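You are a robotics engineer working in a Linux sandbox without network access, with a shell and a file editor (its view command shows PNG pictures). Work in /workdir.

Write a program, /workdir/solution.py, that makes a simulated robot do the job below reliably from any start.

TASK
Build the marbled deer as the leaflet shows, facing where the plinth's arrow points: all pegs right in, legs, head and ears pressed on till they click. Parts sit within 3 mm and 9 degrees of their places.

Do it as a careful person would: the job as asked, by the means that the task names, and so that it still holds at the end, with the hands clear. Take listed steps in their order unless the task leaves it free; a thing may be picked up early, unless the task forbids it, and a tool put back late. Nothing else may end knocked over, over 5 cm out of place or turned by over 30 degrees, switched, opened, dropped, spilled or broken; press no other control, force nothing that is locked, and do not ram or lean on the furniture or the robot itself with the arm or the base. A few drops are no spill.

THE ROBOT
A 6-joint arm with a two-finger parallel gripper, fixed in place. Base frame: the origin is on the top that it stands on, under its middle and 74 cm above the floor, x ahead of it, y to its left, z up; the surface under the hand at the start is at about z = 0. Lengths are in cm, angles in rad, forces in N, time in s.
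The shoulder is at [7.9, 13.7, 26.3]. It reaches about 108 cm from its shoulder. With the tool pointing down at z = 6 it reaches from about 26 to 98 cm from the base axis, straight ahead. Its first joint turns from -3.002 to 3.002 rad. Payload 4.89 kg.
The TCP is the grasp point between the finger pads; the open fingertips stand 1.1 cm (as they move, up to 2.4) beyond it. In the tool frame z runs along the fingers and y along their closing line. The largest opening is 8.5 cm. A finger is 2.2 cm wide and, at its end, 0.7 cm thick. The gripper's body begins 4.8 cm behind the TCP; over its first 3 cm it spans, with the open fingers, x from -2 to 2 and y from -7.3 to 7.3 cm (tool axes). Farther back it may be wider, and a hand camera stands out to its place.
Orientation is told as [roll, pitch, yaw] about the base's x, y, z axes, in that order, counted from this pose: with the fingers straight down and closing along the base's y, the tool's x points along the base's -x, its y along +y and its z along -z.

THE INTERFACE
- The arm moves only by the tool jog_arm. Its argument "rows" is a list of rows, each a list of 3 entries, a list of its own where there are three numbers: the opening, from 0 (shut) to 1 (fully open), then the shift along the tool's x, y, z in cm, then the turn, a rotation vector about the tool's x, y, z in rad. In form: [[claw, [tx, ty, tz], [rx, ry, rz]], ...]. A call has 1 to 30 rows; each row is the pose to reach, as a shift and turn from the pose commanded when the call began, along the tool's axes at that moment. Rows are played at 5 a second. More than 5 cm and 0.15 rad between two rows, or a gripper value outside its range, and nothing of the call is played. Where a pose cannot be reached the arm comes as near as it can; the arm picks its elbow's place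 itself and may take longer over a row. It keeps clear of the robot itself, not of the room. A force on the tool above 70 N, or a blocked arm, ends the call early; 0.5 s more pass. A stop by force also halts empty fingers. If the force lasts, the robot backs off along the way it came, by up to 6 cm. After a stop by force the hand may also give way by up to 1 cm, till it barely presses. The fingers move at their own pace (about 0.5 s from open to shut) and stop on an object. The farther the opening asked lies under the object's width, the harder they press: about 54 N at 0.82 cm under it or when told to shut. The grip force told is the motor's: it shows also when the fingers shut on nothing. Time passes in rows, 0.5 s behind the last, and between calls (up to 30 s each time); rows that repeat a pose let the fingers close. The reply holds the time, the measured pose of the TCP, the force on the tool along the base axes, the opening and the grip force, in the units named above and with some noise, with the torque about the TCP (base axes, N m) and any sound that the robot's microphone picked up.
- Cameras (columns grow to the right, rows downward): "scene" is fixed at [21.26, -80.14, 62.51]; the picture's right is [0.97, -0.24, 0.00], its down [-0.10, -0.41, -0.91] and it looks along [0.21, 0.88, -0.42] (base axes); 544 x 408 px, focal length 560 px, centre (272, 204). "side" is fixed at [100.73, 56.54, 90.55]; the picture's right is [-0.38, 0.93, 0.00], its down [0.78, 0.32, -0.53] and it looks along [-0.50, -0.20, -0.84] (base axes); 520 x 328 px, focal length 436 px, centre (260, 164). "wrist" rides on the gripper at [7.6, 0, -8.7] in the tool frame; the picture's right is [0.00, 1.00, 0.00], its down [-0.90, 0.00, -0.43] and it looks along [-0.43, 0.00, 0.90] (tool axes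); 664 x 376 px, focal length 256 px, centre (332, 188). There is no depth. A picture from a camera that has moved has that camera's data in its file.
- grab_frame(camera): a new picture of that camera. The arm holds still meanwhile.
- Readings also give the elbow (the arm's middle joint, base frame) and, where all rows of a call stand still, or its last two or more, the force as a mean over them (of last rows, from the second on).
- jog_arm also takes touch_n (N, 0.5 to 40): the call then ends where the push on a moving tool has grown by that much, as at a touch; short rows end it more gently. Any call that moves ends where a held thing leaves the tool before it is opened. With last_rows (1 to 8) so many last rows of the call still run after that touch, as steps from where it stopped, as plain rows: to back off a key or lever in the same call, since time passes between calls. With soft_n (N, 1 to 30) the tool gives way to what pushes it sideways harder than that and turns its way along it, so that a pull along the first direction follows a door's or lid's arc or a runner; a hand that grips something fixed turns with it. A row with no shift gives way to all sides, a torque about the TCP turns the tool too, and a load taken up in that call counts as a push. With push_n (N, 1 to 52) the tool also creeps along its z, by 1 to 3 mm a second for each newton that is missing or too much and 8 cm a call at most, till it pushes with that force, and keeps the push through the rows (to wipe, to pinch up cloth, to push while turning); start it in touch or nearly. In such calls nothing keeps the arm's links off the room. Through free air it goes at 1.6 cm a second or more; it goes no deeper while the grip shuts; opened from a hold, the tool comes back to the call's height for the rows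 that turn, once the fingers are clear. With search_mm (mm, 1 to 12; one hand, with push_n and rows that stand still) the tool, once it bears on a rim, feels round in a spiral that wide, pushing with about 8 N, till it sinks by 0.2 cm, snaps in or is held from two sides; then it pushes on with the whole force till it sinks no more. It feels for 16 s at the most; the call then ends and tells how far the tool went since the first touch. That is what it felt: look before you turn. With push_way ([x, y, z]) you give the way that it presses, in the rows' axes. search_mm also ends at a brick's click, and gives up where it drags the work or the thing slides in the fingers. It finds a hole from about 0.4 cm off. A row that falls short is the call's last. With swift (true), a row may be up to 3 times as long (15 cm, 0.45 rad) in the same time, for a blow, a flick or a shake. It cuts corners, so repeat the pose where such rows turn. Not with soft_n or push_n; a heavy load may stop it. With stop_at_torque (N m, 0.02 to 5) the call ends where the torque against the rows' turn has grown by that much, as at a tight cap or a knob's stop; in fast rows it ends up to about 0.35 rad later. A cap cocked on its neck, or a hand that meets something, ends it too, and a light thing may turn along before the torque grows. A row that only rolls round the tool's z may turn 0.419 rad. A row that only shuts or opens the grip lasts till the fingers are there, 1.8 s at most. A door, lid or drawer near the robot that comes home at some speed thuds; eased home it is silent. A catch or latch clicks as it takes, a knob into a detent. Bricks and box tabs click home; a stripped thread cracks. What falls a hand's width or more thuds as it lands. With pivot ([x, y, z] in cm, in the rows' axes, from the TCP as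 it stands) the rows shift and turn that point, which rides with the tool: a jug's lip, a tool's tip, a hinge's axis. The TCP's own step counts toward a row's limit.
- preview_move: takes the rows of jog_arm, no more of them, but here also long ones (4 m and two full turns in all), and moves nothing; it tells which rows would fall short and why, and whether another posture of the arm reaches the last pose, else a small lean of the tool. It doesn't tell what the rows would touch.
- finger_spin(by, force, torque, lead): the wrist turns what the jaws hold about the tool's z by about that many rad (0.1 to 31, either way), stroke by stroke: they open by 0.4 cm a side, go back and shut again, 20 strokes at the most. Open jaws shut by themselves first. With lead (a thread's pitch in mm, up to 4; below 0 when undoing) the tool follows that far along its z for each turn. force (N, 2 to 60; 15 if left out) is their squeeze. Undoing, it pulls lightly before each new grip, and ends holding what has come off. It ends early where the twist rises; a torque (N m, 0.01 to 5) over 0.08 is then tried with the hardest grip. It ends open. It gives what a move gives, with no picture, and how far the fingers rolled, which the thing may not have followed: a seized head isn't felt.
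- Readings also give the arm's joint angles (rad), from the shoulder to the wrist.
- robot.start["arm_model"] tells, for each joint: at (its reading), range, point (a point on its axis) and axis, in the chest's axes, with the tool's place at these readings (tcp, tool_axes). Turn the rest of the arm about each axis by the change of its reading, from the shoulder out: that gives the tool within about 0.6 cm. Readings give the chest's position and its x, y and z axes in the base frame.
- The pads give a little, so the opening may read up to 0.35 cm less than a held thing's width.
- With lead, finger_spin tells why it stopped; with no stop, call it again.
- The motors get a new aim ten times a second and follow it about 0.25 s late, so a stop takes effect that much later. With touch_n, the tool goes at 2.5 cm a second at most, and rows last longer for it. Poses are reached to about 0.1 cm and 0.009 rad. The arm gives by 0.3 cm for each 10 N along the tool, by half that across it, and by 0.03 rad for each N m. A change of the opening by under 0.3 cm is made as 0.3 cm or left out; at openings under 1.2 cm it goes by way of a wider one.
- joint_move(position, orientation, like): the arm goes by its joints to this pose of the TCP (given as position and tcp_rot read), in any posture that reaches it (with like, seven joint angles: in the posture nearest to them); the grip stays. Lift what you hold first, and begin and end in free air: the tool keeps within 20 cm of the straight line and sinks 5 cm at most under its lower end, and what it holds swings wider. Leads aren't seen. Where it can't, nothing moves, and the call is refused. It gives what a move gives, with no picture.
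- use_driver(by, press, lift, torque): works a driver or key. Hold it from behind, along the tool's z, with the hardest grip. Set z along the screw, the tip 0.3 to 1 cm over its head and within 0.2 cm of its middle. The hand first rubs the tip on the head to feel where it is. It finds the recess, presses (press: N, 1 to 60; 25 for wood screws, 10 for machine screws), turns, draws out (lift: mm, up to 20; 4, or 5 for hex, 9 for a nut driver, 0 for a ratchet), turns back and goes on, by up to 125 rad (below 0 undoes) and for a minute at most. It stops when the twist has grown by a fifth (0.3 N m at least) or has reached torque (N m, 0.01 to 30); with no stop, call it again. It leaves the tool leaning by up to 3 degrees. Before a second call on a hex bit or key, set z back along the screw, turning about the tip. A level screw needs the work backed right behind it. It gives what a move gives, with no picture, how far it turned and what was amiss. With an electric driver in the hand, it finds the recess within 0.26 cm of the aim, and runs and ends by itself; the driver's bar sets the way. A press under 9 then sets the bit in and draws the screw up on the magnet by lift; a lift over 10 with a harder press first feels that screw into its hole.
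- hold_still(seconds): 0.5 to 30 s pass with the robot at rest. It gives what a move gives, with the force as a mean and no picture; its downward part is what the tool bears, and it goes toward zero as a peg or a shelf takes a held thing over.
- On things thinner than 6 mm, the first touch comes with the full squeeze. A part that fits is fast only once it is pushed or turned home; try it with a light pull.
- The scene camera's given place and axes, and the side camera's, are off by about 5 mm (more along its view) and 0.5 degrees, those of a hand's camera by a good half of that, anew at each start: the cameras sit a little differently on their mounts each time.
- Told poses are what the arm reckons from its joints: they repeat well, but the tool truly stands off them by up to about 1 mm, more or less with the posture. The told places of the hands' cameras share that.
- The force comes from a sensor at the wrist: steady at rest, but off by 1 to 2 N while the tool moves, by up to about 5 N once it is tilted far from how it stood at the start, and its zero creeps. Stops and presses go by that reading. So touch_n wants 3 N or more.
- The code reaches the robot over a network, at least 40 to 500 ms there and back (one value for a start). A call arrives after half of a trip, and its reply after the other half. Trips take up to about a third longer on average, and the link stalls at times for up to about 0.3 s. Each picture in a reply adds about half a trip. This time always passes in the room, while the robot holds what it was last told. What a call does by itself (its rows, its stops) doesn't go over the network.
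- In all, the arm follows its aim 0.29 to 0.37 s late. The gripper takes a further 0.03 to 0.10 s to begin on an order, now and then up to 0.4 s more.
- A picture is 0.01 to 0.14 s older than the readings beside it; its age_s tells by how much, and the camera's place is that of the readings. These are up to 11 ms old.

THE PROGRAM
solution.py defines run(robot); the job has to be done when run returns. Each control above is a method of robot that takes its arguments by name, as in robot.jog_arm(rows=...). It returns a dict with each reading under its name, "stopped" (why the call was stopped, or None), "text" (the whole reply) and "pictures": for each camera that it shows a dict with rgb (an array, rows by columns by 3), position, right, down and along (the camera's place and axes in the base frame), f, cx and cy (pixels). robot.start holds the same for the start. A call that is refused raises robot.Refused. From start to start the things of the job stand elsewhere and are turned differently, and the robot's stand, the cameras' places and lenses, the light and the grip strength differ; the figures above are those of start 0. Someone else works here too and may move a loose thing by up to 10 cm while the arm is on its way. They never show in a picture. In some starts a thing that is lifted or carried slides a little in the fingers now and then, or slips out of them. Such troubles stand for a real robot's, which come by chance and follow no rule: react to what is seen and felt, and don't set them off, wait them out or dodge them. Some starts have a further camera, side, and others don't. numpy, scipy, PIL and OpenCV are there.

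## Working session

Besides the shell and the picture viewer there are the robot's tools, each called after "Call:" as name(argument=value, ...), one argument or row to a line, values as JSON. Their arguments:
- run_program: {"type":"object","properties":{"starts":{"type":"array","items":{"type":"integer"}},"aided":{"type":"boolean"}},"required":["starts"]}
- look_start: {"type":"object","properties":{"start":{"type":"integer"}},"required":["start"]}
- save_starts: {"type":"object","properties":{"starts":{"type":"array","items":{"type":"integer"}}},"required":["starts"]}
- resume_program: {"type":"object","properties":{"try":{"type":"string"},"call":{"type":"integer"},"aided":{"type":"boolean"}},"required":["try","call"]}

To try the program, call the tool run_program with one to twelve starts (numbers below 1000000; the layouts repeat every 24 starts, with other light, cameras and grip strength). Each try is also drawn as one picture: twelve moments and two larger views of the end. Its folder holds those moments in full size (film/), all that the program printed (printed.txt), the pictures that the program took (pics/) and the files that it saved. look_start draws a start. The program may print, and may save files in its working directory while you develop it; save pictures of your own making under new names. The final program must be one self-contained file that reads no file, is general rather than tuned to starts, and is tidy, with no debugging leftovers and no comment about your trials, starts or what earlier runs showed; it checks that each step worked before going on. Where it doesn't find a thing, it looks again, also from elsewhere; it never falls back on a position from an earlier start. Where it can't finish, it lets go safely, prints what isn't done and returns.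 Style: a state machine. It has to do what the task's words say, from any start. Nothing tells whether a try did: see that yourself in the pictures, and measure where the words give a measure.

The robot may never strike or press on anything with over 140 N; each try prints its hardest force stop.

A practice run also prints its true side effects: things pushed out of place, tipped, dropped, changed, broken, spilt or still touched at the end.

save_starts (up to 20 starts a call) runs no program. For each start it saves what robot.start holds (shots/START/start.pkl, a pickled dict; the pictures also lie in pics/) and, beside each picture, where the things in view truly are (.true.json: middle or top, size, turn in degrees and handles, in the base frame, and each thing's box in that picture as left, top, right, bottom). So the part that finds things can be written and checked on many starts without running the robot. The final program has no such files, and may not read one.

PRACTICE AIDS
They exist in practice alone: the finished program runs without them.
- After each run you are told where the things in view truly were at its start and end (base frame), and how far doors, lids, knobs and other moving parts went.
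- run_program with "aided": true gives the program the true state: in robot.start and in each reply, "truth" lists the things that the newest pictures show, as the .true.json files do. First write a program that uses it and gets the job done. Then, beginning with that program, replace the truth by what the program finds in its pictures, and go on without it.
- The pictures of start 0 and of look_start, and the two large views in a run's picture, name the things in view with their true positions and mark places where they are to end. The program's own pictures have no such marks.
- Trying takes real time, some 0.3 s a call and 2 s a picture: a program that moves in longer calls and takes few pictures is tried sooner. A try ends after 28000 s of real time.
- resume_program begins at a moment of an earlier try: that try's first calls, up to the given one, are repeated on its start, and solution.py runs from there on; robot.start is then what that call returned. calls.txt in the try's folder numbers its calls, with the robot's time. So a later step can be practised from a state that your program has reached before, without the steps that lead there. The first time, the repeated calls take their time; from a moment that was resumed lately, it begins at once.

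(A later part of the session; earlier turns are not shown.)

```bash
cd /workdir; cat dev/src/l_builder.py | head -420
```

```text
# ---------------------------------------------------------------- the builder

AS_GRIPPED = np.array([0.025, 0.025, 0.025, 0.03, 0.015, 0.04])
IN_HAND = np.array([0.1, 0.03, 0.1, 0.04, 0.1, 0.08])
SLID_IN_HAND = np.array([0.25, 0.04, 0.25, 0.08, 0.15, 0.08])
FLUSH = np.array([1, 1.6, 1, 0.1, 1, 0.1])
PLAY_IN_FIT = np.array([0.06, 0.06, 0.05, 0.015, 0.015, 0.03])
LOOSE_IN_FIT = np.array([0.3, 0.3, 0.3, 0.1, 0.1, 0.1])
GIVE, CAUGHT, ENTERED, SUNK = 0.025, 0.07, 0.22, 0.45
MOST_STATES, MOST_TROUBLES, MOST_GRIPS, MOST_EARLY_GRIPS, MOST_PROBES, MOST_PRESSES = 500, 14, 18, 5, 18, 4


class Builder(Scout):
    """The state machine: each state does one thing, checks it, and returns the next state."""

    def __init__(self, robot):
        super().__init__(robot)
        self.ready = self.engaged = False
        self.step = self.part = self.grasp = self.gripped = self.seat = self.stop = self.focus = None
        self.options, self.views, self.failed, self.ways = [], [], [], []
        self.troubles, self.grips, self.presses = Counter(), Counter(), Counter()
        self.aims = self.reviews = self.clicks_at_grip = 0

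    def run(self, state):
        for _ in range(MOST_STATES):
            if state != self.finish:
                state = self.attempt(state)
        self.attempt(self.finish)
        left = [step.name for step in STEPS if step.name not in self.table.built or step.name in self.unsure]
        print("Not done: " + ", ".join(left) if left else "The deer is built.")

    def attempt(self, state):
        """Runs a state and returns the next; a trouble leads to recovery, and too many in one step lead to the end."""
        try:
            return state()
        except Exception as trouble:
            name = self.step.name if self.step else "survey"
            print(f"{name}: {trouble}")
            log("TROUBLE", state.__name__, trouble if isinstance(trouble, Trouble) else _tb.format_exc()[-600:])
            self.troubles[name] += 1
            return self.recover if self.troubles[name] < MOST_TROUBLES else self.finish

    # ------------------------------------------------------------ states

    def survey(self):
        table = self.table
        views = self.find_fixtures()
        around = self.calibrate(21, [])
        self.focus = table.plinth[:3, 3]
        self.search(views + around, self.focus)
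        if table.missing(0):
            self.look_again(self.focus, True)
        self.wary = False
        self.calibrate(16, around)
        self.ready = True
        return self.choose

    def choose(self):
        """Takes up the next step of the leaflet and its part; but first any part that would be hemmed in by its turn."""
        table = self.table
        for step in STEPS:
            if step.name in table.built and step.name in self.unsure and self.presses[step.name] < MOST_PRESSES:
                self.step = step
                return self.check
        due = table.due()
        if not due:
            return self.review
        keep(self, due[0].name)
        ahead = itertools.product(reversed(due[1:]), table.things) if len(due) == len(STEPS) else ()
        step, hemmed = next(((step, part) for step, part in ahead if part.kind == step.kind and self.needs_moving(part, step)), (due[0], None))
        if step is not self.step:
            self.step, self.failed = step, []
            log("=====", step.name, "EARLY" if hemmed else "", round(_time.time() - _STATE['t0']))
        if self.grips[step.name] >= MOST_GRIPS:
            return self.finish
        parts = [part for part in table.like(step.kind) if part.kind == step.kind or part.score < 1]
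        if not parts:
            for part in table.like(step.kind):
                part.score = DOUBTFUL
            raise Trouble(f"the {step.kind} is not in sight")
        self.part = hemmed or min(parts, key=lambda part: (part.kind != step.kind, part.snags, np.linalg.norm(part.place - table.plinth[:3, 3])))
        return self.examine

    def examine(self):
        self.focus = self.part.place
        self.views = self.inspect(self.part)
        if self.part.kind != self.step.kind or self.grips[self.step.name] >= MOST_GRIPS:
            return self.choose
        return self.plan if self.step is self.table.due()[0] else self.forestall

    def forestall(self):
        """Plans to move a part, ahead of its turn, out of where it would be hemmed in."""
        part, step, table = self.part, self.step, self.table
        if not self.needs_moving(part, step):
            return self.choose
        options, solids = self.grasps_to_try(True), table.solids(part) + table.growth(step)
        to_seat = seat_costs(options, table.plinth @ SEATS[step.name], step, solids)
        _, self.stop, self.options = stopover(part, options, pick_costs(options, part.lying, table.solids(part)), to_seat, table.free_spots(part), solids)
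        return self.pick if self.options else self.nudge

    def plan(self):
        """Finds a grasp that takes the part straight to its seat, or else to a place to take it anew."""
        part, step, table = self.part, self.step, self.table
        solids, self.options = table.solids(part), []
        if part.score < 1 + DOUBTFUL + 0.12 and table.in_groove(part) and not part.snags:
            return self.nudge
        for spare in (False, True):
            options = self.grasps_to_try(spare)
            to_pick, to_seat = pick_costs(options, part.lying, solids), seat_costs(options, table.seat(step), step, solids)
            self.options, self.stop = ranked(options, own_costs(options) + to_pick + to_seat), None
            direct = self.options[0].cost if self.options else np.inf
            if direct < 5 + part.stopovers:
                return self.pick
        cost, pose, firsts = stopover(part, options, to_pick, to_seat, table.free_spots(part), solids)
        log("stopover", direct, cost, pose is not None and pose[2].round(2))
        if cost + 2 * part.stopovers < direct:
            self.options, self.stop = firsts, pose
        return self.pick if self.options and part.snags < 3 else self.nudge

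    def nudge(self):
        """Pushes a part that can't be grasped as it lies to where there is more room."""
        hand, part, table = self.hand, self.part, self.table
        self.grips[self.step.name] += 1
        solids, home = table.solids(part), table.plinth[:3, 3]
        later = solids + table.growth(self.step)
        self.ways = escapes(part, solids, later, home)
        choices = [sweeps(part, block, solids, later, home) for block in table.like("block") if table.in_groove(part)] + [shoves(part, solids, self.ways)]
        path = self.go_before(itertools.chain(*(itertools.islice(paths, 6) for paths in choices)), SHOVE_WIDTH)
        if path is None:
            part.snags, part.at_ease = part.snags + 1, True
            return self.pick if self.options else self.drag if self.step is table.due()[0] else self.choose
        log("nudge", (path[-1] - path[0])[:3, 3], lean(path[0]), lean(path[-1]))
        way = unit((path[-1] - path[0])[:3, 3] * [1, 1, 0])
        if self.reach_round(path[0]):
            hand.play([shifted(pose, (hand.aim - path[0])[:3, 3]) for pose in path[1:]], touch_n=8)
            tips = carry(hand.pose, Z * tip_reach(SHOVE_WIDTH))
            part.pose = shifted(part.pose, way * max(tips @ way + 1.1 - (carry(part.pose, part.shape.points) @ way).min(), 0))
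            hand.move(shifted(hand.aim, -0.3 * way))
        self.withdraw()
        part.score, part.snags = 0.0, 0
        return self.examine

    def drag(self):
        """Draws a part out of a corner where the fingers can't get behind it, by bearing lightly on its top."""
        hand, part = self.hand, self.part
        path = self.go_before(itertools.islice(drags(part, self.table.solids(part), self.ways), 8), 0)
        if path is None:
            raise Trouble(f"the {part.kind} can be neither grasped nor pushed as it lies")
        log("drag", (path[-1] - path[0])[:3, 3], lean(path[0]))
        hand.settle(shifted(path[0], Z * 0.5))
        hand.feel(-Z * 1.0, 4, 0.06)
        hand.push(-Z, 5, [shifted(pose, (hand.aim - path[0])[:3, 3]) for pose in path[1:]])
        part.pose, part.score, part.snags = shifted(part.pose, (hand.pose - path[0])[:3, 3] * [1, 1, 0]), 0.0, 0
        hand.move(shifted(hand.aim, Z * 0.7), 0.3)
        self.withdraw()
        return self.examine

    def pick(self):
        hand = self.hand
        self.part.snags += 1
        self.grip(self.part, self.options, self.table.solids(self.part))
        self.table.things.remove(self.part)
        hand.move(shifted(hand.aim, Z * 3), 0.5)
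        self.views, self.aims = [self.look()], 0
        self.find_in_hand(self.views[0])
        return self.aim if self.stop is None else self.set_down

    def set_down(self):
        hand, part = self.hand, self.part
        self.carry_to(shifted(self.stop @ inverse(self.held.pose), Z * 2.5))
        self.find_in_hand(self.look())
        hand.settle(shifted(self.stop @ inverse(self.held.pose), Z * 0.5))
        hand.feel(-Z * 0.7, 3.5, 0.06)
        part.pose, part.score, part.snags, part.stopovers = hand.pose @ self.held.pose, 0.0, 0, part.stopovers + 1
        self.table.things.append(part)
        self.let_go()
        self.failed = []
        return self.examine

    def aim(self):
        """Brings the part before its seat, and measures the part and the seat from there."""
        hand, step, table = self.hand, self.step, self.table
        self.seat = table.seat(step)
        self.carry_to(self.hand_at(step.depth + 2.0))
        views = []
        before = hand.aim
        for pose in self.seat_viewpoints():
            hand.go(straight(hand.aim, before) + straight(before, pose))
            views.append(self.look())
        self.find_in_hand(views[-1])
        self.find_seat(views)
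        hand.go(straight(hand.aim, before) + straight(before, self.hand_at(step.depth + 2.0)))
        hand.settle(self.hand_at(step.depth + 0.5))
        views.append(self.look())
        self.find_in_hand(views[-1])
        self.find_seat(views)
        if clearance(self.hand_at(0), hand_balls(hand.width), table.solids())[0] < -0.25:
            raise Trouble(f"the {step.kind} sits so in the fingers that they would be in the way")
        return self.insert

    def insert(self):
        """Feels for the socket, where it was seen and then round about, and works the part in where it catches."""
        hand, step = self.hand, self.step
        hand.settle(self.hand_at(step.depth + 0.35))
        rim = self.slide_in()
        shifts, deepest, wiggles = self.probes(rim - step.depth), self.short_of(), self.wiggles()
        for _ in range(MOST_PROBES):
            if self.is_in(rim):
                break
            hand.move(self.drawn_back(hand.aim, rim + 0.3), 0.3)
            pose = wiggles.pop(0) if wiggles and deepest < rim - CAUGHT else shifted(self.hand_at(0), shifts.pop(0))
            log("probe", twist(self.seat, self.drawn_back(pose, 0) @ self.held.pose).round(2))
            hand.settle(self.drawn_back(pose, rim + 0.3))
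            self.slide_in(rim)
            rim = max(rim, self.short_of())
            if self.short_of() < deepest - CAUGHT:
                deepest, wiggles = self.short_of(), self.wiggles()
        if not self.is_in(rim):
            self.aims += 1
            hand.move(self.drawn_back(hand.aim, step.depth + 2.0), 0.3)
            if self.aims < 2:
                return self.aim
            raise Trouble(f"the {step.name} does not go in")
        self.note_fitted()
        return self.push_home

    def push_home(self):
        """Presses a part that clicks until it does, and lets go."""
        hand, step = self.hand, self.step
        before = self.clicks_at_grip
        for force in (20, 30, 38, 45, 52) if step.clicks else ():
            if hand.clicks == before and self.short_of() > -SUNK:
                hand.push(self.way(), force, [hand.aim] * 13)
                log("push", force, self.short_of())
        if hand.clicks > before or not step.clicks:
            self.unsure.discard(step.name)
        self.let_go()
        return self.check

    def check(self):
        """Measures how the part sits."""
        step, table = self.step, self.table
        place, views = carry(table.seat(step), SHAPES[step.kind].middle), [self.look()]
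        screens = table.surroundings() + table.deer_solids(step.name)
        for slant in (0.5, 0.6, 0.3):
            views.append(self.look_at(place, 14 + SHAPES[step.kind].radius, views, slant, screens))
            result = self.measure(step, views)
            if result.score > SURE and self.sits_well(step, result):
                break
        return self.settle_up(step, result) or self.choose

    def press(self):
        """Takes hold of a part that is not right in, and pushes it home."""
        step, table = self.step, self.table
        self.presses[step.name] += 1
        self.seat = table.seat(step)
        part, solids = Thing(step.kind, table.plinth @ table.built[step.name]), table.surroundings() + table.deer_solids(step.name)
        options = grasps(step.kind)
        costs = own_costs(options) + sum(seat_costs(options, pose, step, solids, False) for pose in (part.pose, self.seat))
        self.grip(part, ranked(options, costs), solids)
        self.slide_in(step.depth)
        return self.push_home

    def poke(self):
        """Pushes a level peg right in with the shut fingertips, which leaves it free to find its own line."""
        hand, step, table = self.hand, self.step, self.table
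        self.presses[step.name] += 1
        self.seat, shape = table.seat(step), SHAPES[step.kind]
        way, back = self.way(), step.peg - step.way * (9 - first_hit(shape.solids, step.peg - 9 * step.way, step.way[None])[0])
        place = carry(table.plinth @ table.built[step.name], back)
        run_up = (carry(self.seat, back) - place) @ way + 0.8
        poses = pokes(place + way * (run_up - 0.8), way)
        gaps = clearance(poses, hand_balls(0), table.surroundings() + table.deer_solids(step.name))
        poses = [pose for pose in poses[gaps > 0.6] if clearance(shifted(pose, -way * run_up), hand_balls(0), table.solids())[0] > 0.4]
        pose = next((pose for pose in poses[:10] if self.travel(shifted(pose, -way * (run_up + 1.5)), 0, [pose])), None)
        if pose is None:
            return self.press
        hand.settle(shifted(pose, -way * run_up))
        self.engaged = True
        hand.feel(way * (run_up + 0.25), 4, 0.05)
        log("poked", (hand.pose - pose)[:3, 3] @ way, hand.reading["force"])
        hand.go(straight(hand.aim, shifted(pose, -way * 0.3), 0.08) + [shifted(pose, -way * 2)])
        self.engaged = False
        self.unsure.discard(step.name)
        return self.check

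    def review(self):
        """Looks at the deer from all sides, and goes back to any part that has shifted."""
        self.reviews += 1
        views = self.look_round_deer()
        for step in STEPS:
            if self.reviews < 4 and self.may_come_off(step):
                result = self.measure(step, views)
                state = self.settle_up(step, result) if result.seen > 60 else None
                if state:
                    self.step = step
                    return state
        return self.finish

    def recover(self):
        """Frees the hand after a trouble, and finds out how things are now, on the deer and on the table."""
        hand, step, table = self.hand, self.step, self.table
        if not self.ready:
            table.things = []
            return self.survey
        if self.grasp is not None:
            self.failed.append(self.grasp)
        if self.held is not None and step.name not in table.built:
            if hand.holds:
                self.lay_aside()
            elif step.onto in table.built and apart(hand.pose @ self.held.pose, table.seat(step))[0] < 5:
                self.note_fitted()
        if self.held is not None:
            self.focus = hand.pose[:3, 3]
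        if self.grasp is not None:
            self.let_go()
        if self.engaged:
            self.withdraw()
        self.rise(13)
        self.wary = True
        self.follow_plinth()
        self.take_stock()
        self.look_again(self.focus, self.troubles[step.name] >= 3)
        return self.choose

    def finish(self):
        """Leaves the hand empty, open and clear."""
        if self.held is not None and self.hand.holds:
            with contextlib.suppress(Trouble):
                self.lay_aside()
        if self.grasp is not None:
            self.let_go()
        self.rise(38)

    # ------------------------------------------------------------ holding a part

    def needs_moving(self, part, step):
        """Whether a part would be hard to pick up at its step, and harder than it is now."""
        table, options = self.table, grasps(part.kind)
        if part.at_ease or self.grips[step.name] + self.troubles[step.name] >= MOST_EARLY_GRIPS:
            return False
        then = (own_costs(options) + pick_costs(options, part.lying, table.foreseen(step, part))).min()
        part.at_ease = then < SPARE or then < (own_costs(options) + pick_costs(options, part.lying, table.solids(part))).min() + 1.5
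        log("at ease", part.kind, then, part.at_ease) if then > 2 else None
        return not part.at_ease

    def grasps_to_try(self, spare):
        """The part's grasps, with or without the spare ones; those like one that has failed cost more."""
        options = grasps(self.part.kind) + [grasp for block in self.table.like("block") for grasp in groove_grasps(self.part, block)]
        return [grasp._replace(cost=grasp.cost + 1.5 * sum(likeness_of(grasp, other) for other in self.failed))
                for grasp in options if spare or grasp.cost < SPARE]

    def grip(self, part, options, screens):
        """Closes the fingers on a part, with the first of these grasps that the hand can get to."""
        hand = self.hand
        self.grips[self.step.name] += 1
        for grasp in options[:12]:
            opening = min(grasp.width + PICK_PLAY, FULL_WIDTH)
            if self.travel(part.pose @ grasp.hand @ frame(-Z * 4), opening, [part.pose @ grasp.hand]):
                break
        else:
            self.failed += options[:12:4]
            raise NoWay(f"there is no way to the {part.kind}")
        log("grasp", round(grasp.cost, 1), "width", grasp.width, "line", grasp.hand[:3, 1].round(1), "along", grasp.hand[:3, 2].round(1), "lean", lean(hand.aim))
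        view = self.look()
        result = fit(part.shape, part.pose, [view], [0.1, 0.1, 0.02, 0.01, 0.01, 0.02], NEAR, screens)
        log("before grip", result.score, result.seen, twist(part.pose, result.pose)[:3])
        snap("pregrasp", [(view, part.shape, result.pose, screens)])
        if result.score < 0.4 and result.seen > 20:
            raise Trouble(f"the {part.kind} is no longer where it was")
        part.pose = result.pose
        goal = part.pose @ grasp.hand
        hand.settle(goal @ frame(-Z * 4))
        self.grasp = grasp
        low = tip_height(goal, grasp.width) < 0.25
        goal = shifted(goal, Z * (0.25 - tip_height(goal, grasp.width)) * low)
        if not self.reach_round(goal):
            raise Trouble(f"the fingers met something on their way round the {part.kind}")
        if low:
            hand.touch_down(grasp.width)
        self.clicks_at_grip = hand.clicks
        hand.set_opening(grasp.width - 1.0, gently=True)
        log("gripped", hand.width - grasp.width)
        if not -0.45 < hand.width - grasp.width < 0.25:
            raise Trouble(f"the fingers did not close on the {part.kind} as they should")
        inside = inverse(hand.pose) @ part.pose
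        squaring = np.cross(inside[:3, :3] @ grasp.hand[:3, 1], Y) * grasp.flush
        self.gripped = frame(carry(inside, grasp.centre) * [1, 0, 1], turn(squaring) @ inside[:3, :3]) @ frame(-grasp.centre)
        self.held = Thing(part.kind, self.gripped)

    def go_before(self, strokes, opening):
        """Takes the fingers to just short of the first of these strokes to which there is a way; returns that stroke, or None."""
        for path in strokes:
            if self.travel(path[0] @ frame(-Z * 4), opening, path[::4] + path[-1:]):
                self.hand.settle(path[0] @ frame(-Z * 4))
                self.engaged = True
                return path
        return None

    def reach_round(self, goal):
        """Feels the open fingers forward to a pose, or else a little to the sides of it; returns whether they got there."""
        hand = self.hand
        for aside in (0, 0.16, -0.16, 0.32, -0.32):
            pose = goal @ frame(X * aside)
            if aside:
                back = pose @ frame(Z * (twist(goal, hand.pose)[2] - 0.5))
                hand.move(hand.aim @ frame(-Z * 0.5))
                hand.settle(back)
            if not hand.feel((pose - hand.aim)[:3, 3], 6, 0.25) or apart(hand.pose, pose)[0] < 0.2:
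                return True
            log("met something", aside, twist(pose, hand.pose))
        return False

    def find_in_hand(self, view):
        """Measures how the part sits in the fingers: much as it was gripped, unless it is seen to have slid."""
        held, pivot = self.held, self.grasp.centre
        deer = self.table.deer([name for name in self.table.built if name != self.step.name]).moved(self.table.plinth)
        views, place = [view.bare.behind(deer.moved(inverse(view.holder)).solids)], carry(self.gripped, pivot)
        if not self.hand.holds:
            raise Trouble(f"the {held.kind} is no longer in the fingers")
```

```bash
cd /workdir; sed -n 420,640p dev/src/l_builder.py
```

```text
            raise Trouble(f"the {held.kind} is no longer in the fingers")

        def slide(result):
            return apart(self.gripped @ frame(pivot), result.pose @ frame(pivot))

        def evidence(result):
            return (result.score - 0.45) * result.seen / max(best.seen, 1) - np.dot(slide(result), [0.08, 0.15])

        hold = FLUSH if self.grasp.flush else 1
        best = fit(held.shape, self.gripped, views, AS_GRIPPED * hold, NEAR + FINE, pivot=pivot)
        slid = fit(held.shape, best.pose, views, IN_HAND * hold, NEAR + FINE, prior=self.gripped, pivot=pivot)
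        if slid.score < 0.85 or self.aims:
            starts = [frame(place + (x, 0, z), Y * angle) @ frame(-place) @ self.gripped
                      for x, z, angle in itertools.product((-0.4, 0, 0.4), (-0.4, 0, 0.4), (-0.4, -0.2, 0, 0.2, 0.4))]
            far = max((fit(held.shape, start, views, SLID_IN_HAND * hold, (5,) + NEAR, pivot=pivot) for start in starts), key=evidence)
            slid = far if evidence(far) > evidence(slid) + (0.03 if self.aims else 0.1) else slid
        shift, angle = slide(best)
        log("in hand", best.score, slid.score, evidence(slid) - evidence(best), *[np.r_[carry(T, pivot) - carry(self.gripped, pivot), Rotation.from_matrix(T[:3, :3] @ self.gripped[:3, :3].T).as_rotvec()].round(2) for T in (best.pose, slid.pose)])
        if evidence(slid) > evidence(best) + (-0.03 if shift > 0.13 or angle > 0.1 else 0.03 if self.aims else 0.09):
            log("SLID")
            best, self.gripped = slid, slid.pose
        snap("inhand", [(views[-1], held.shape, best.pose)])
        if best.score < DOUBTFUL - 0.1:
            raise Trouble(f"the {held.kind} can't be made out in the fingers")
        held.pose = best.pose

    def carry_to(self, pose):
        if not self.travel_to_any([pose]):
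            raise NoWay(f"there is no way to carry the {self.held.kind}")

    def lay_aside(self):
        """Lowers what the fingers hold onto a free place on the table, or else onto what is under it."""
        hand, height = self.hand, 2.5 + 2 * self.held.shape.radius
        spots = itertools.product(self.table.free_spots(), (0, 1.6, -1.6))
        self.travel_to_any([upright(frame(spot, turn(Z * yaw) @ hand.aim[:3, :3]), height) for spot, yaw in spots])
        hand.feel(Z * (tip_reach(hand.width) + 0.2 - hand.aim[2, 3]), 4, 0.2)

    def let_go(self):
        hand = self.hand
        hand.set_opening(max(min(self.grasp.width + RELEASE_PLAY, FULL_WIDTH), hand.opening), gently=True)
        self.held = self.grasp = None
        self.withdraw()

    def withdraw(self):
        """Draws the fingers back along their length, as far as the arm can."""
        self.engaged, poses = False, straight(self.hand.aim, self.hand.aim @ frame(-Z * 4), 0.6)
        poses = list(itertools.compress(poses, posture_margin(joints(np.array(poses))) > -50))
        if poses:
            self.hand.go(poses)

    # ------------------------------------------------------------ fitting a part

    def way(self):
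        return self.seat[:3, :3] @ self.step.way

    def hand_at(self, out):
        """The hand's pose with the held part so far out from its seat."""
        return shifted(self.seat, -self.way() * out) @ inverse(self.held.pose)

    def short_of(self):
        """How far the held part still is from its seat."""
        return (self.hand_at(0) - self.hand.pose)[:3, 3] @ self.way()

    def is_in(self, rim):
        """Whether the held part is so far past the socket's rim that only a push is wanting."""
        return self.short_of() < (rim - ENTERED if self.step.clicks else self.step.depth / 2)

    def drawn_back(self, pose, out):
        """A pose of the hand, shifted along the way until the held part is so far out from its seat."""
        return shifted(pose, self.way() * ((self.hand_at(out) - pose)[:3, 3] @ self.way()))

    def seat_viewpoints(self):
        """Two poses a little to the sides of the hand's, from which the most shows of the deer round the seat."""
        table, here, view = self.table, self.hand.aim, self.views[-1]
        sides = [sign * here[:3, axis] for axis in (0, 1) for sign in (-1, 1)]
        poses = [shifted(here, side * far + Z * up) for side in sides for far in (3, 5.5) for up in (0.5, 3)]
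        gaps = [clearance(straight(here, pose, 1.0), self.balls(), table.solids()).min() for pose in poses]
        poses = [pose for pose, gap in zip(poses, gaps) if gap > min(0.6, max(gaps) - 0.1)]
        middle, shown = carry(inverse(table.plinth) @ self.seat, self.held.shape.middle), []
        for pose in poses:
            edges = outline(table.deer(), table.plinth, view.moved(pose @ inverse(view.holder)), table.surroundings())
            shown.append(np.exp(-np.linalg.norm(edges.points - middle, axis=1) / 3).sum() + 1)
        first = poses[np.argmax(shown)]
        return first, poses[np.argmax([count * apart(pose, first)[0] for pose, count in zip(poses, shown)])]

    def find_deer(self, views, without=None, screens=()):
        """The plinth's pose as the arm reckons it in these views."""
        table = self.table
        shape = table.deer([name for name in table.built if name != without])
        return fit(shape, table.plinth, views, ARM_ERROR, NEAR, table.surroundings() + list(screens), slack=0.07)

    def find_seat(self, views):
        table, step = self.table, self.step
        whole = self.find_deer(views)
        log("deer", whole.score, whole.seen, twist(table.plinth, whole.pose))
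        if whole.score < DOUBTFUL:
            raise Trouble("the deer is not as it should be")
        onto = whole.pose @ table.built[step.onto]
        if step.onto != "plinth":
            others = table.deer([name for name in table.built if name != step.onto]).moved(whole.pose).solids
            onto = fit(SHAPES[KINDS[step.onto]], onto, views, PLAY_IN_FIT, FINE, table.surroundings() + others).pose
        snap("seat", [(v, SHAPES[KINDS[step.onto]], onto, table.deer_solids(step.onto)) for v in views[-1:]])
        self.seat = onto @ step.seat

    def probes(self, early):
        """Shifts at which to feel for a socket whose rim was met that early, likeliest first: a picture tells least along its line of sight."""
        hand, way = self.hand, self.way()
        sight = hand.pose[:3, :3] @ unit(self.held.place - hand.camera.mount[:3, 3])
        doubt = np.linalg.inv(0.08 ** 2 * np.eye(3) + 0.15 ** 2 * np.outer(sight, sight))
        across = self.seat[:3, :3].T[np.abs(self.step.way) < 0.5]
        shifts = [0.16 * np.array(cell) @ across for cell in itertools.product(range(-3, 4), repeat=2) if any(cell)]
        return sorted(shifts, key=lambda shift: (way * early - shift) @ doubt @ (way * early - shift))

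    def wiggles(self):
        """The hand's pose, turned a little about the peg or shifted a little across it."""
        step, part = self.step, self.hand.pose @ self.held.pose
        turns = [frame(step.peg, step.way * angle) @ frame(-step.peg) for angle in (0.04, -0.04, 0.08, -0.08)]
        shifts = [frame(side * axis) for axis in np.eye(3)[np.abs(step.way) < 0.5] for side in (0.1, -0.1)]
        return [part @ move @ inverse(self.held.pose) for move in turns[:2] + shifts + turns[2:]]

    def slide_in(self, rim=None):
        """Feels the held part along its way, harder while it seems to go in; returns how far from the seat the socket's rim lies.

        A level peg that bears on its socket's floor tips the deer rather than sliding, so it is drawn out and put in higher.
        """
        hand, step, way = self.hand, self.step, self.way()
        free, start, near, level = hand.rest(), self.short_of(), 0.35 if step.clicks else 0.12, way[2] > -0.5
        forces = (3.5, 4.2, 5, 6.5, 8) if level else (4, 7, 10, 13)
        for force in forces:
            hand.feel(way * max((self.hand_at(-0.25) - hand.aim)[:3, 3] @ way, 0.1), force, 0.08)
            felt, short = hand.rest() - free, self.short_of()
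            rim = rim or max(short, step.depth - 0.1)
            log("touch", force, short, felt @ self.seat[:3, :3])
            wedged = level and short < rim - 0.05 and felt[2] > (3.2 if short < near else 1.5) and force < forces[-1]
            if not wedged and (short < near or hand.clicks > self.clicks_at_grip or force > 4 and short > rim - 0.05):
                break
            if wedged:
                hand.move(self.drawn_back(hand.aim, start), 0.3)
            hand.move(shifted(hand.aim, np.clip(GIVE * (felt - way * (felt @ way)), -0.1, 0.1)))
        return rim

    def note_fitted(self):
        self.unsure.add(self.step.name)
        self.table.built[self.step.name] = self.table.built[self.step.onto] @ self.step.seat

    # ------------------------------------------------------------ judging the deer

    def may_come_off(self, step):
        """Whether nothing holds a step's part on the deer: neither a click nor a later part."""
        built = self.table.built
        covered = any(other.onto == step.name and other.name in built for other in STEPS) or step.kind == "collar" and "head" in built
        return not covered and not (step.clicks and step.name in built and step.name not in self.unsure)

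    def take_stock(self):
        """Finds out which parts have come off the deer, and which are on it after all."""
        table, views = self.table, self.look_round_deer()
        for step in [step for step in STEPS if self.grips[step.name] and step.onto in table.built and self.may_come_off(step)][::-1]:
            result = self.measure(step, views)
            if step.name not in table.built and result.score > DOUBTFUL + 0.15 and result.seen > 60:
                log("ON AFTER ALL", step.name)
                table.built[step.name] = result.pose
                self.unsure.add(step.name)
            elif result.score < DOUBTFUL if step.name in self.unsure else result.score < DOUBTFUL - 0.1 and result.seen > 60:
                log("NOT ON", step.name)
                table.built.pop(step.name, None)

    def measure(self, step, views):
        """How a built part sits: its pose in the plinth's axes."""
        table, shape = self.table, SHAPES[step.kind]
        whole = self.find_deer(views, step.name, shape.moved(table.seat(step)).solids)
        seat = whole.pose @ table.built[step.onto] @ step.seat
        screens = table.surroundings() + table.deer([name for name in table.built if name != step.name]).moved(whole.pose).solids
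        best = fit(shape, seat, views, PLAY_IN_FIT if step.clicks and step.name not in self.unsure else LOOSE_IN_FIT, NEAR + FINE, screens)
        for out in (0.5, 1.0, 1.5) if best.score < SURE else ():
            other = fit(shape, seat @ frame(-step.way * out), views, 2 * LOOSE_IN_FIT, WIDE, screens)
            best = other if other.score > best.score + 0.1 else best
        log("CHECK", step.name, best.score, best.seen, twist(seat, best.pose), "deer", whole.score)
        snap("check", [(v, shape, best.pose, screens) for v in views[-2:]])
        return best._replace(pose=inverse(whole.pose) @ best.pose)

    def sits_well(self, step, result):
        """Whether a part is right in; a level peg gets one push in any case unless it is well within the mark."""
        middle = frame(SHAPES[step.kind].middle)
        off = twist(self.table.built[step.onto] @ step.seat @ middle, result.pose @ middle)
        mark = 0.12 if step.way[2] == 0 and not self.presses[step.name] else 0.2
        return -off[:3] @ step.way < mark or step.clicks and step.name not in self.unsure

    def settle_up(self, step, result):
        """Notes how a part was found to sit; returns the state that puts it right, if it needs that."""
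        table = self.table
        if result.score < DOUBTFUL - 0.1 and (step.name in self.unsure or not step.clicks):
            del table.built[step.name]
            self.step, self.focus = step, table.plinth[:3, 3]
            raise Trouble(f"the {step.name} is not in its place")
        if result.score > DOUBTFUL:
            table.built[step.name] = result.pose
        if not self.sits_well(step, result):
            self.unsure.add(step.name)
        elif not step.clicks:
            self.unsure.discard(step.name)
        if step.name in self.unsure and self.presses[step.name] < MOST_PRESSES:
            return self.poke if step.way[2] == 0 else self.press
        return None


def run(robot):
    builder = Builder(robot)
    builder.run(builder.survey)
```

```bash
cd /workdir; cat dev/src/g_grasps.py
```

```text
# ---------------------------------------------------------------- grasps

# hand: the hand's pose in the part's axes; width: the part's width between the pads; centre: the point between them;
# flush: whether the pads lie on flat faces
Grasp = namedtuple("Grasp", "hand width centre flush cost")
PICK_PLAY, RELEASE_PLAY, SHOVE_WIDTH = 1.2, 0.8, 0.8
MOST_LEAN = 1.05
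SPARE = 4.0


def pinches(kind):
    """The ways to pinch a part: a point in the pinched solid (None for the whole part), the closing line, and a cost."""
    def fan(point, axis, angles, cost):
        return [(point, turn(axis * np.radians(a)) @ (Y if axis is X else X), cost) for a in angles]

    if kind == "leg":
        return [((0, 0, 2.7), Y, 0), ((0, 0, 2.4), X, 0.5), (None, Z, SPARE)] + fan((0, 0, 2.7), Z, (30, 60, 120, 150), 2)
    if kind == "body":
        return [((0, 0, 8.3), X, 0), ((0, 0, 8.3), Y, 1.5), ((0, 0, 3.2), Y, 2.5)] + fan((0, 0, 3.2), X, (-25, 25), SPARE)
    if kind == "head":
        return [((0, 0, 3.4), Y, 0), (None, Z, SPARE)] + fan((0, 0, 3.2), X, (20, 45, 60, 75, 105, 120, 135, 160), SPARE)
    if kind == "arm":
        return ([((0, 0, 3.6), Y, 0), ((0, 0, 2.8), Y, 1), (None, Z, SPARE)] + fan((0, 0, 2.8), Z, (70, 110), 2)
                + fan((0, 0, 2.1), Z, (0, 20, 40, 140, 160), SPARE) + fan((-2.0, 0, 3.97), X, (0, 90), SPARE))
    if kind in ("muzzle", "tail"):
        middle, on_peg = ((0, 0, 1.2), (0, 2.0, 1.17)) if kind == "muzzle" else ((0, 0, 0.9), (0, -2.1, 0.97))
        return [(middle, X, 0), (middle, Z, 1), (None, Y, SPARE)] + fan(middle, Y, (25, 50, 130, 155), SPARE) + fan(on_peg, Y, (0, 90), SPARE)
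    if kind == "collar":
        return [((0, 0, 0.43), X, 0), (None, Y, SPARE)] + fan((0, 0, 0.43), Z, (25, 50, 130, 155), 0.5) + [((x, 1.2, 0.43), Z, SPARE) for x in (-1.3, 1.3)]
    if kind == "antler":
        return ([((0.55, 0, 4.5), Y, 0), ((1.0, 0, 5.15), turn(Y * 0.43) @ X, 2)] + fan((0, 0, 1.9), Z, (0, 90), 1) + fan((0, 0, 1.9), Z, (25, 155), 2)
                + fan(None, Y, (0, 105), SPARE) + fan((0, 0, -0.6), Z, (0, 90), SPARE) + fan((0, 0, 1.9), Z, (55, 125), SPARE)
                + [(tine, turn(Y * slope) @ turn(Z * roll) @ X, SPARE) for tine, slope in (((1.75, 0, 4.03), 1.2), ((-0.15, 0, 5.41), -0.52)) for roll in (-0.8, 0, 0.8)])
    side = EAR_SIDES[kind]
    middle, leaf = carry(leaf_frame(side), (0, 0, 0.1)), leaf_frame(side)[:3, :3]
    return ([(middle, Y, 0), (None, unit([side * 0.57, 0, 1]), SPARE)] + fan((0, 0, -0.6), Z, (0, 90), SPARE)
            + [(middle, leaf @ turn(Z * roll) @ X, 0.3 + abs(roll)) for roll in (0, -0.12, 0.12, -0.23, 0.23)]
            + [(middle, leaf @ turn(Z * roll) @ X, SPARE) for roll in (-1.34, 1.34)])


@lru_cache(None)
def grasps(kind):
    """Every grasp of a part in which only the pads touch it, and do so well within their faces."""
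    shape, found = HULLS[kind], []
    for centre, line, cost in pinches(kind):
        points = shape.points if centre is None else min(shape.solids, key=lambda solid: solid.gap(np.array(centre))).points
        ends = [points[side * points @ line > (side * points @ line).max() - 0.003] for side in (-1, 1)]
        contacts = np.array([end.mean(0) if centre is None else np.clip(centre, end.min(0), end.max(0)) for end in ends])
        width, centre = np.ptp(points @ line), contacts.mean(0)
        flush = all(len(end) == 4 and np.median(np.ptp(end, axis=0)) > 0.6 for end in ends)
        cost += 20 * max(0.99 - unit(contacts[1] - contacts[0]) @ line, 0)
        first = Z if abs(line[2]) < 0.5 else Y
        first = unit(first - line * (first @ line))
        hands, costs = [], []
        for angle, sign in itertools.product(np.radians(np.arange(0, 360, 10)), (1, -1)):
            z = turn(line * angle) @ first
            x = np.cross(sign * line, z)
            for depth, aside in itertools.product((0.2, 0.32, 0.44, 0.56, 0.8, 1.2), (0, -0.4, 0.4, -0.65, 0.65, -0.85, 0.85)):
                tip = centre + z * depth + x * aside
                margins = np.array([((tip - contacts) @ z).min(), 1.1 - np.abs((tip - contacts) @ x).max()])
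                if margins.min() > 0.12:
                    hands.append(frame(tip - z * tip_reach(width), np.c_[x, sign * line, z]))
                    costs.append(cost + [6, 3] @ ramp(margins, 0.4, 0.0) ** 2 + 0.8 * (1.2 - depth) ** 2 + 1.8 * aside ** 2)
        if hands:
            pad, rest = (ball_gaps(placed_balls(np.array(hands), balls), balls[:, 3], shape.solids, -np.inf, 0.2) for balls in finger_balls(round(width + 0.1, 1)))
            found += [Grasp(hands[i], width, centre, flush, costs[i]) for i in np.flatnonzero((pad > -0.06) & (rest > 0.1))]
    return found


def groove_grasps(part, block):
    """The grasps from end to end of a part that lies in the block's groove, into which the fingers only just fit."""
    to_part = inverse(part.pose) @ block.pose
    points = carry(inverse(to_part), HULLS[part.kind].points)
    width, centre = np.ptp(points[:, 0]), points[[points[:, 0].argmin(), points[:, 0].argmax()]].mean(0)
    if width > FULL_WIDTH - 0.5 or (np.abs(centre) > (14, 1.1, 2)).any():
        return []
    hands = [frame((centre[0], 0.065, 0.52 + tip_reach(width)), turn(Z * yaw) @ HAND_DOWN) for yaw in (np.pi / 2, -np.pi / 2)]
    return [Grasp(to_part @ hand, width, carry(to_part, centre), False, SPARE) for hand in hands]


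def least_clearance(poses, moves, balls, solids, needed):
    """The least clearance of each pose over the moves; a pose is dropped once it has less than needed."""
    gap = np.full(len(poses), np.inf)
    for move in moves:
        some = np.flatnonzero(gap >= needed)
        if len(some):
            gap[some] = np.minimum(gap[some], clearance(move(poses[some]), balls, solids, -0.5))
    return gap


def backed_off(distance):
    return lambda poses: poses @ frame(-Z * distance)


def offset_by(shift):
    return lambda poses: frame(shift) @ poses


def grasp_costs(options, part_pose, solids, play, moves, most_lean):
    """What it costs to hold a part at that pose with each grasp, having opened by play; inf where it can't be."""
    hands = part_pose @ np.array([g.hand for g in options])
    widths = np.round([g.width for g in options], 1)
    gap = np.full(len(options), -1.0)
    for width in set(widths):
        some = np.flatnonzero((widths == width) & (lean(hands) < most_lean) & (tip_height(hands, width) > -0.02))
        opened = min(width + play, FULL_WIDTH)
        shut = least_clearance(hands[some], [backed_off(0)] + moves, hand_balls(width), solids, 0.08)
        gap[some] = shut
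        some = some[shut >= 0.08]
        gap[some] = np.minimum(gap[some], least_clearance(hands[some], map(backed_off, (0, 1.2, 2.5, 4)), hand_balls(opened), solids, 0.08))
    q = np.nan_to_num(joints(hands))
    strain = 2 * ramp(q[:, 2], 0.6, 0.2) + ramp(np.abs(q[:, 4] - np.pi / 2), 0.9, 1.25) + ramp(np.abs(q[:, 5]), 2.8, 3.0)
    return np.where(gap >= 0.08, 1.2 * lean(hands) ** 2 + 1.5 * ramp(gap, 0.5, 0.0) ** 2 + strain, np.inf)


def pick_costs(options, pose, solids):
    return grasp_costs(options, pose, solids, PICK_PLAY, [offset_by(Z * 1.5), offset_by(Z * 3)], MOST_LEAN)


def seat_costs(options, pose, step, solids, coming_in=True):
    moves = [offset_by(-pose[:3, :3] @ step.way * (step.depth + more)) for more in (0, 2)]
    return grasp_costs(options, pose, solids, RELEASE_PLAY if coming_in else PICK_PLAY, moves * coming_in, 1.65)


def ranked(options, costs, most=None):
    """The grasps that can be, cheapest first, with their costs; of like grasps only the best."""
    best = {}
    for i in np.argsort(costs)[:np.isfinite(costs).sum()]:
        best.setdefault(options[i].hand[:3, :3].round(2).tobytes(), options[i]._replace(cost=costs[i]))
    return list(best.values())[:most]


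def likeness_of(one, other):
    """2 for much the same grasp, 1 for another one along the same line, else 0."""
    axes = (one.hand[:3, :3] * other.hand[:3, :3]).sum(0)
    return (abs(axes[1]) > 0.95) * (1 + (axes[2] > 0.97))


def own_costs(options):
    return np.array([grasp.cost for grasp in options])


def overhang(options, kind, downs):
    """For each grasp and each way down in the part's axes: the hand's lean, and how far it reaches below the part."""
    hands, widths = np.array([g.hand for g in options]), np.array([g.width for g in options])
    lowest = np.zeros((len(options), len(downs)))
    for width in set(widths):
        shut, opened = hand_balls(width), hand_balls(min(width + PICK_PLAY, FULL_WIDTH))
        balls = np.r_[shut[shut[:, 3] < 0.1], opened[opened[:, 3] > 0.4] + [0, 0, 0, 0.1]]
        lowest[widths == width] = [(carry(hand, balls[:, :3]) @ downs.T + balls[:, 3:]).max(0) for hand in hands[widths == width]]
    return np.arccos(np.clip(hands[:, :3, 2] @ downs.T, -1, 1)), lowest - (HULLS[kind].points @ downs.T).max(0)


def releases(options, kind):
    """For each grasp and each rest: what it costs to let the part go so that it comes to that rest, and the way down in which to."""
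    rests, ends = settling(kind)
    leans, below = overhang(options, kind, DOWNS)
    safety = np.where(ends[:, None] != ends, BETWEEN, np.pi).min(1)
    costs = 1.2 * leans ** 2 + 2.5 * BETWEEN[np.arange(len(ends)), np.take(rests, ends)] + 6 * ramp(safety, 0.4, 0.1) + 4 * np.maximum(below, 0)
    costs[(leans > MOST_LEAN - 0.01) | (below > 0.8)] = np.inf
    costs = np.stack([np.where(ends == rest, costs, np.inf) for rest in range(len(rests))], 1)
    return costs.min(2), costs.argmin(2)


def onward_costs(options, kind, to_seat):
    """For each rest: the cost of getting the part from there to its seat, and the grasps that do it in one go."""
    leans, below = overhang(options, kind, DOWNS[settling(kind)[0]])
    picks = np.where((leans < MOST_LEAN) & (below < 0.02), own_costs(options)[:, None] + 1.2 * leans ** 2, np.inf).T
    costs, hops = (picks + to_seat).min(1), np.full((len(picks), len(picks)), np.inf)
    for rest, pick in enumerate(picks):
        firsts = ranked(options, pick, 150)
        if firsts:
            hops[rest] = 3 + (own_costs(firsts)[:, None] + releases(firsts, kind)[0]).min(0)
    for _ in range(3):
        costs = np.minimum(costs, (hops + costs).min(1))
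    return costs, [ranked(options, np.where(np.isfinite(pick), pick + to_seat, np.inf), 25) for pick in picks]


def stopover(part, options, to_pick, to_seat, spots, solids):
    """Where to set a part down for a new grasp: the cost, that pose, and the grasps that take it there."""
    kind, best = part.kind, (np.inf, None, [])
    firsts = ranked(options, own_costs(options) + to_pick, 200)
    if not firsts:
        return best
    onward, seconds = onward_costs(options, kind, to_seat)
    costs, downs = releases(firsts, kind)
    totals = own_costs(firsts)[:, None] + costs + onward
    for rest in np.argsort(totals.min(0))[:3]:
        for first in np.argsort(totals[:, rest])[:12:4]:
            if totals[first, rest] >= best[0]:
                continue
            down, now = DOWNS[downs[first, rest]], -part.pose[2, :3]
            down = now if down @ now > 0.95 and underside(kind, part.pose) < 0.25 else down
            release = on_table(kind, levelled(down), max(overhang([firsts[first]], kind, down[None])[1].max(), 0))
            rested = on_table(kind, levelled(release[:3, :3] @ DOWNS[settling(kind)[0][rest]]) @ release[:3, :3])
            for spot, yaw in itertools.product(spots, np.radians(np.arange(0, 360, 45))):
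                place = frame(spot, Z * yaw)
                there = own_costs(firsts) + pick_costs(firsts, place @ release, solids)
                total = totals[first, rest] + there[first] - firsts[first].cost
                if total < best[0]:
                    total += min(pick_costs(seconds[rest], place @ rested, solids).min(), 4) if seconds[rest] else 0
                    best = min(best, (total, place @ release, ranked(firsts, there)), key=lambda plan: plan[0])
    return best


def pokes(place, way):
    """Poses of the shut hand in which the edge of its fingertips that leads along a level way is at a place, best first."""
    hands, across = [], np.cross(Z, way)
    for yaw, tilt, roll in itertools.product((0, -0.4, 0.4, -0.8, 0.8), (0.6, 0.9, 0.35, 1.2), np.arange(4) * np.pi / 2):
        R = turn(Z * yaw) @ turn(-across * tilt) @ np.c_[way, -across, -Z] @ turn(Z * roll)
        hands.append(frame(place - R @ (np.sign((way @ R).round(3)) * (1.1, 0.7, tip_reach(0))), R))
    return np.array(hands)


def roominess(place, width, solids):
    """The share of a choice of ways in which the hand, opened to that width, can come at a place."""
    turns = [turn(Z * yaw) @ turn(0.5 * tilt) @ HAND_DOWN for yaw in np.arange(8) * np.pi / 4 for tilt in (0 * X, X, -X, Y, -Y)]
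    hands = np.array([frame(place - R[:, 2] * tip_reach(width), R) for R in turns])
    return np.mean(clearance(hands, hand_balls(width), solids, -5) > 0.2)


def escapes(part, solids, later, home):
    """The straight ways, each with a length, by which a part can slide to more room among the later solids, best first."""
    points = carry(part.pose, np.concatenate([solid.points[::1 + len(solid.points) // 60] for solid in part.shape.solids]))
    level, bulk = max(underside(part.kind, part.pose), 0), part.solids[0].middle
    near = [solid for solid in solids + STAND if solid.gap(bulk) < 30 and solid.points[:, 2].max() > level + 0.5]

    def room(where):
        return min([solid.gap(where).min() for solid in near], default=np.inf)

    plans, least = [], min(room(points), 0.1) - 0.12
    for way in turn(np.radians(np.arange(0, 360, 10))[:, None] * Z) @ X:
        free = list(itertools.takewhile(lambda length: room(points + way * length) > least, range(1, 14)))
        for length in free[2::2]:
            end = bulk + way * length
            worth = 0.5 * min(room(points + way * length), 3) + 5 * roominess(end * [1, 1, 0] + Z, min(1.6 * part.shape.radius, 8), later)
            plans.append((0.08 * length + 0.02 * np.linalg.norm(end - home) - worth, way, length))
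    return [plan[1:] for plan in sorted(plans, key=lambda plan: plan[0])]


def best_stroke(hands, costs, gaps, shift, width, solids):
    """Of hand poses that start with these gaps, the cheapest that can go on by the shift: its poses on the way, if there is one."""
    moves = [offset_by(shift * share) for share in np.linspace(1, 0, int(2 * np.linalg.norm(shift)) + 1)]
    some = np.flatnonzero(gaps >= 0.1)
    gaps = np.minimum(gaps[some], least_clearance(hands[some], moves, hand_balls(width), solids, 0.1))
    if (gaps >= 0.1).any():
        pose = hands[some[np.argmin(np.where(gaps >= 0.1, costs[some] + 2 * ramp(gaps, 0.6, 0.1), np.inf))]]
        yield [pose] + straight(pose, shifted(pose, shift), 0.4)


def shoves(part, solids, ways):
    """Strokes of the fingers that push a part along these ways from behind it."""
    points, level, bulk = carry(part.pose, part.shape.points), max(underside(part.kind, part.pose), 0), part.solids[0].middle
    for way, length in ways:
        across, hands, costs = np.cross(Z, way), [], []
        behind = bulk + way * (((points - bulk) @ way).min() - 2.1)
        for x, pitch, roll in itertools.product((way, -way, across, -across), np.linspace(-0.9, 0.9, 7), (-0.9, -0.6, -0.4, -0.2, 0, 0.2, 0.4, 0.6, 0.9)):
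            R = turn(way * roll) @ turn(across * pitch) @ np.c_[x, np.cross(x, Z), -Z]
            T = frame(behind - R[:, 2] * tip_reach(SHOVE_WIDTH), R)
            for aside in np.linspace(-1, 1, 5):
                hands.append(shifted(T, across * aside + Z * (level + 0.15 - tip_height(T, SHOVE_WIDTH))))
                costs.append(abs(pitch) + 2 * abs(roll) + abs(aside) + 0.5 * abs(x @ across))
        gaps = least_clearance(np.array(hands), map(backed_off, (0, 2, 4)), hand_balls(SHOVE_WIDTH), solids + part.solids, 0.1)
        yield from best_stroke(np.array(hands), np.array(costs), gaps, way * (length + 1.0), SHOVE_WIDTH, solids)


def drags(part, solids, ways):
    """Strokes of the shut fingers that draw a part along these ways, with their lowest edge on top of it."""
    bulk, hands = part.solids[0], []
    top = bulk.middle + Z * (20 - first_hit([bulk], bulk.middle + 20 * Z, -Z[None])[0])
    for yaw, tilt, axis in itertools.product(np.radians(np.arange(0, 360, 10)), np.linspace(0, 1.2, 7), (X, -X, Y, -Y)):
        R = turn(Z * yaw) @ turn(axis * tilt) @ HAND_DOWN
        hands.append(frame(top - R @ (np.sign(-R[2].round(3)) * (0.9, 0.7, tip_reach(0))), R))
    hands = np.array(hands)
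    gaps = least_clearance(hands, [offset_by(Z * 0.5), backed_off(2), backed_off(4)], hand_balls(0), solids, 0.1)
    for way, length in ways:
        yield from best_stroke(hands, lean(hands), gaps, way * length, 0, solids)


def sweeps(part, block, solids, later, home):
    """Like shoves, for a part that reaches down into the block's groove: the fingers, leaning as they must, sweep it out of one end."""
    points, plans = carry(inverse(block.pose) @ part.pose, part.shape.points), []
    others, balls, leans = [solid for solid in solids + STAND if solid.colour != "wood"], hand_balls(SHOVE_WIDTH), np.linspace(-0.75, 0.75, 7)

    def in_groove(x, pitch, yaw):
        T = frame(axes=turn(Y * pitch) @ turn(Z * yaw) @ HAND_DOWN)
        return block.pose @ shifted(T, (x - T[0, 2] * tip_reach(SHOVE_WIDTH), 0.065, 0.55 - tip_height(T, SHOVE_WIDTH)))

    for side, yaw, back, first in itertools.product((-1, 1), (np.pi / 2, -np.pi / 2), (1.7, 3.2), leans):
        start = (side * points[:, 0]).min() - back
        pose = in_groove(side * start, first, yaw)
        if clearance([backed_off(out)(pose) for out in range(5)], balls, solids + part.solids).min() > 0.08:
            end = (part.place + block.pose[:3, 0] * side * (13.5 - start - back)) * [1, 1, 0] + Z
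            room = min(solid.gap(end) for solid in others) - part.shape.radius
            cost = 0.03 * (13.5 - start) + 0.05 * np.linalg.norm(end - home) - min(room, 2) - 3 * roominess(end, 4, later)
            for last in leans:
                stations = np.linspace((side * start, first), (side * 13.5, last), int((13.5 - start) / 0.4) + 2)
                plans.append((cost + abs(first) + 1.5 * abs(last - first), [in_groove(x, pitch, yaw) for x, pitch in stations]))
    return (path for _, path in sorted(plans, key=lambda plan: plan[0]) if clearance(path[::-3], balls, solids).min() > 0.08)
```

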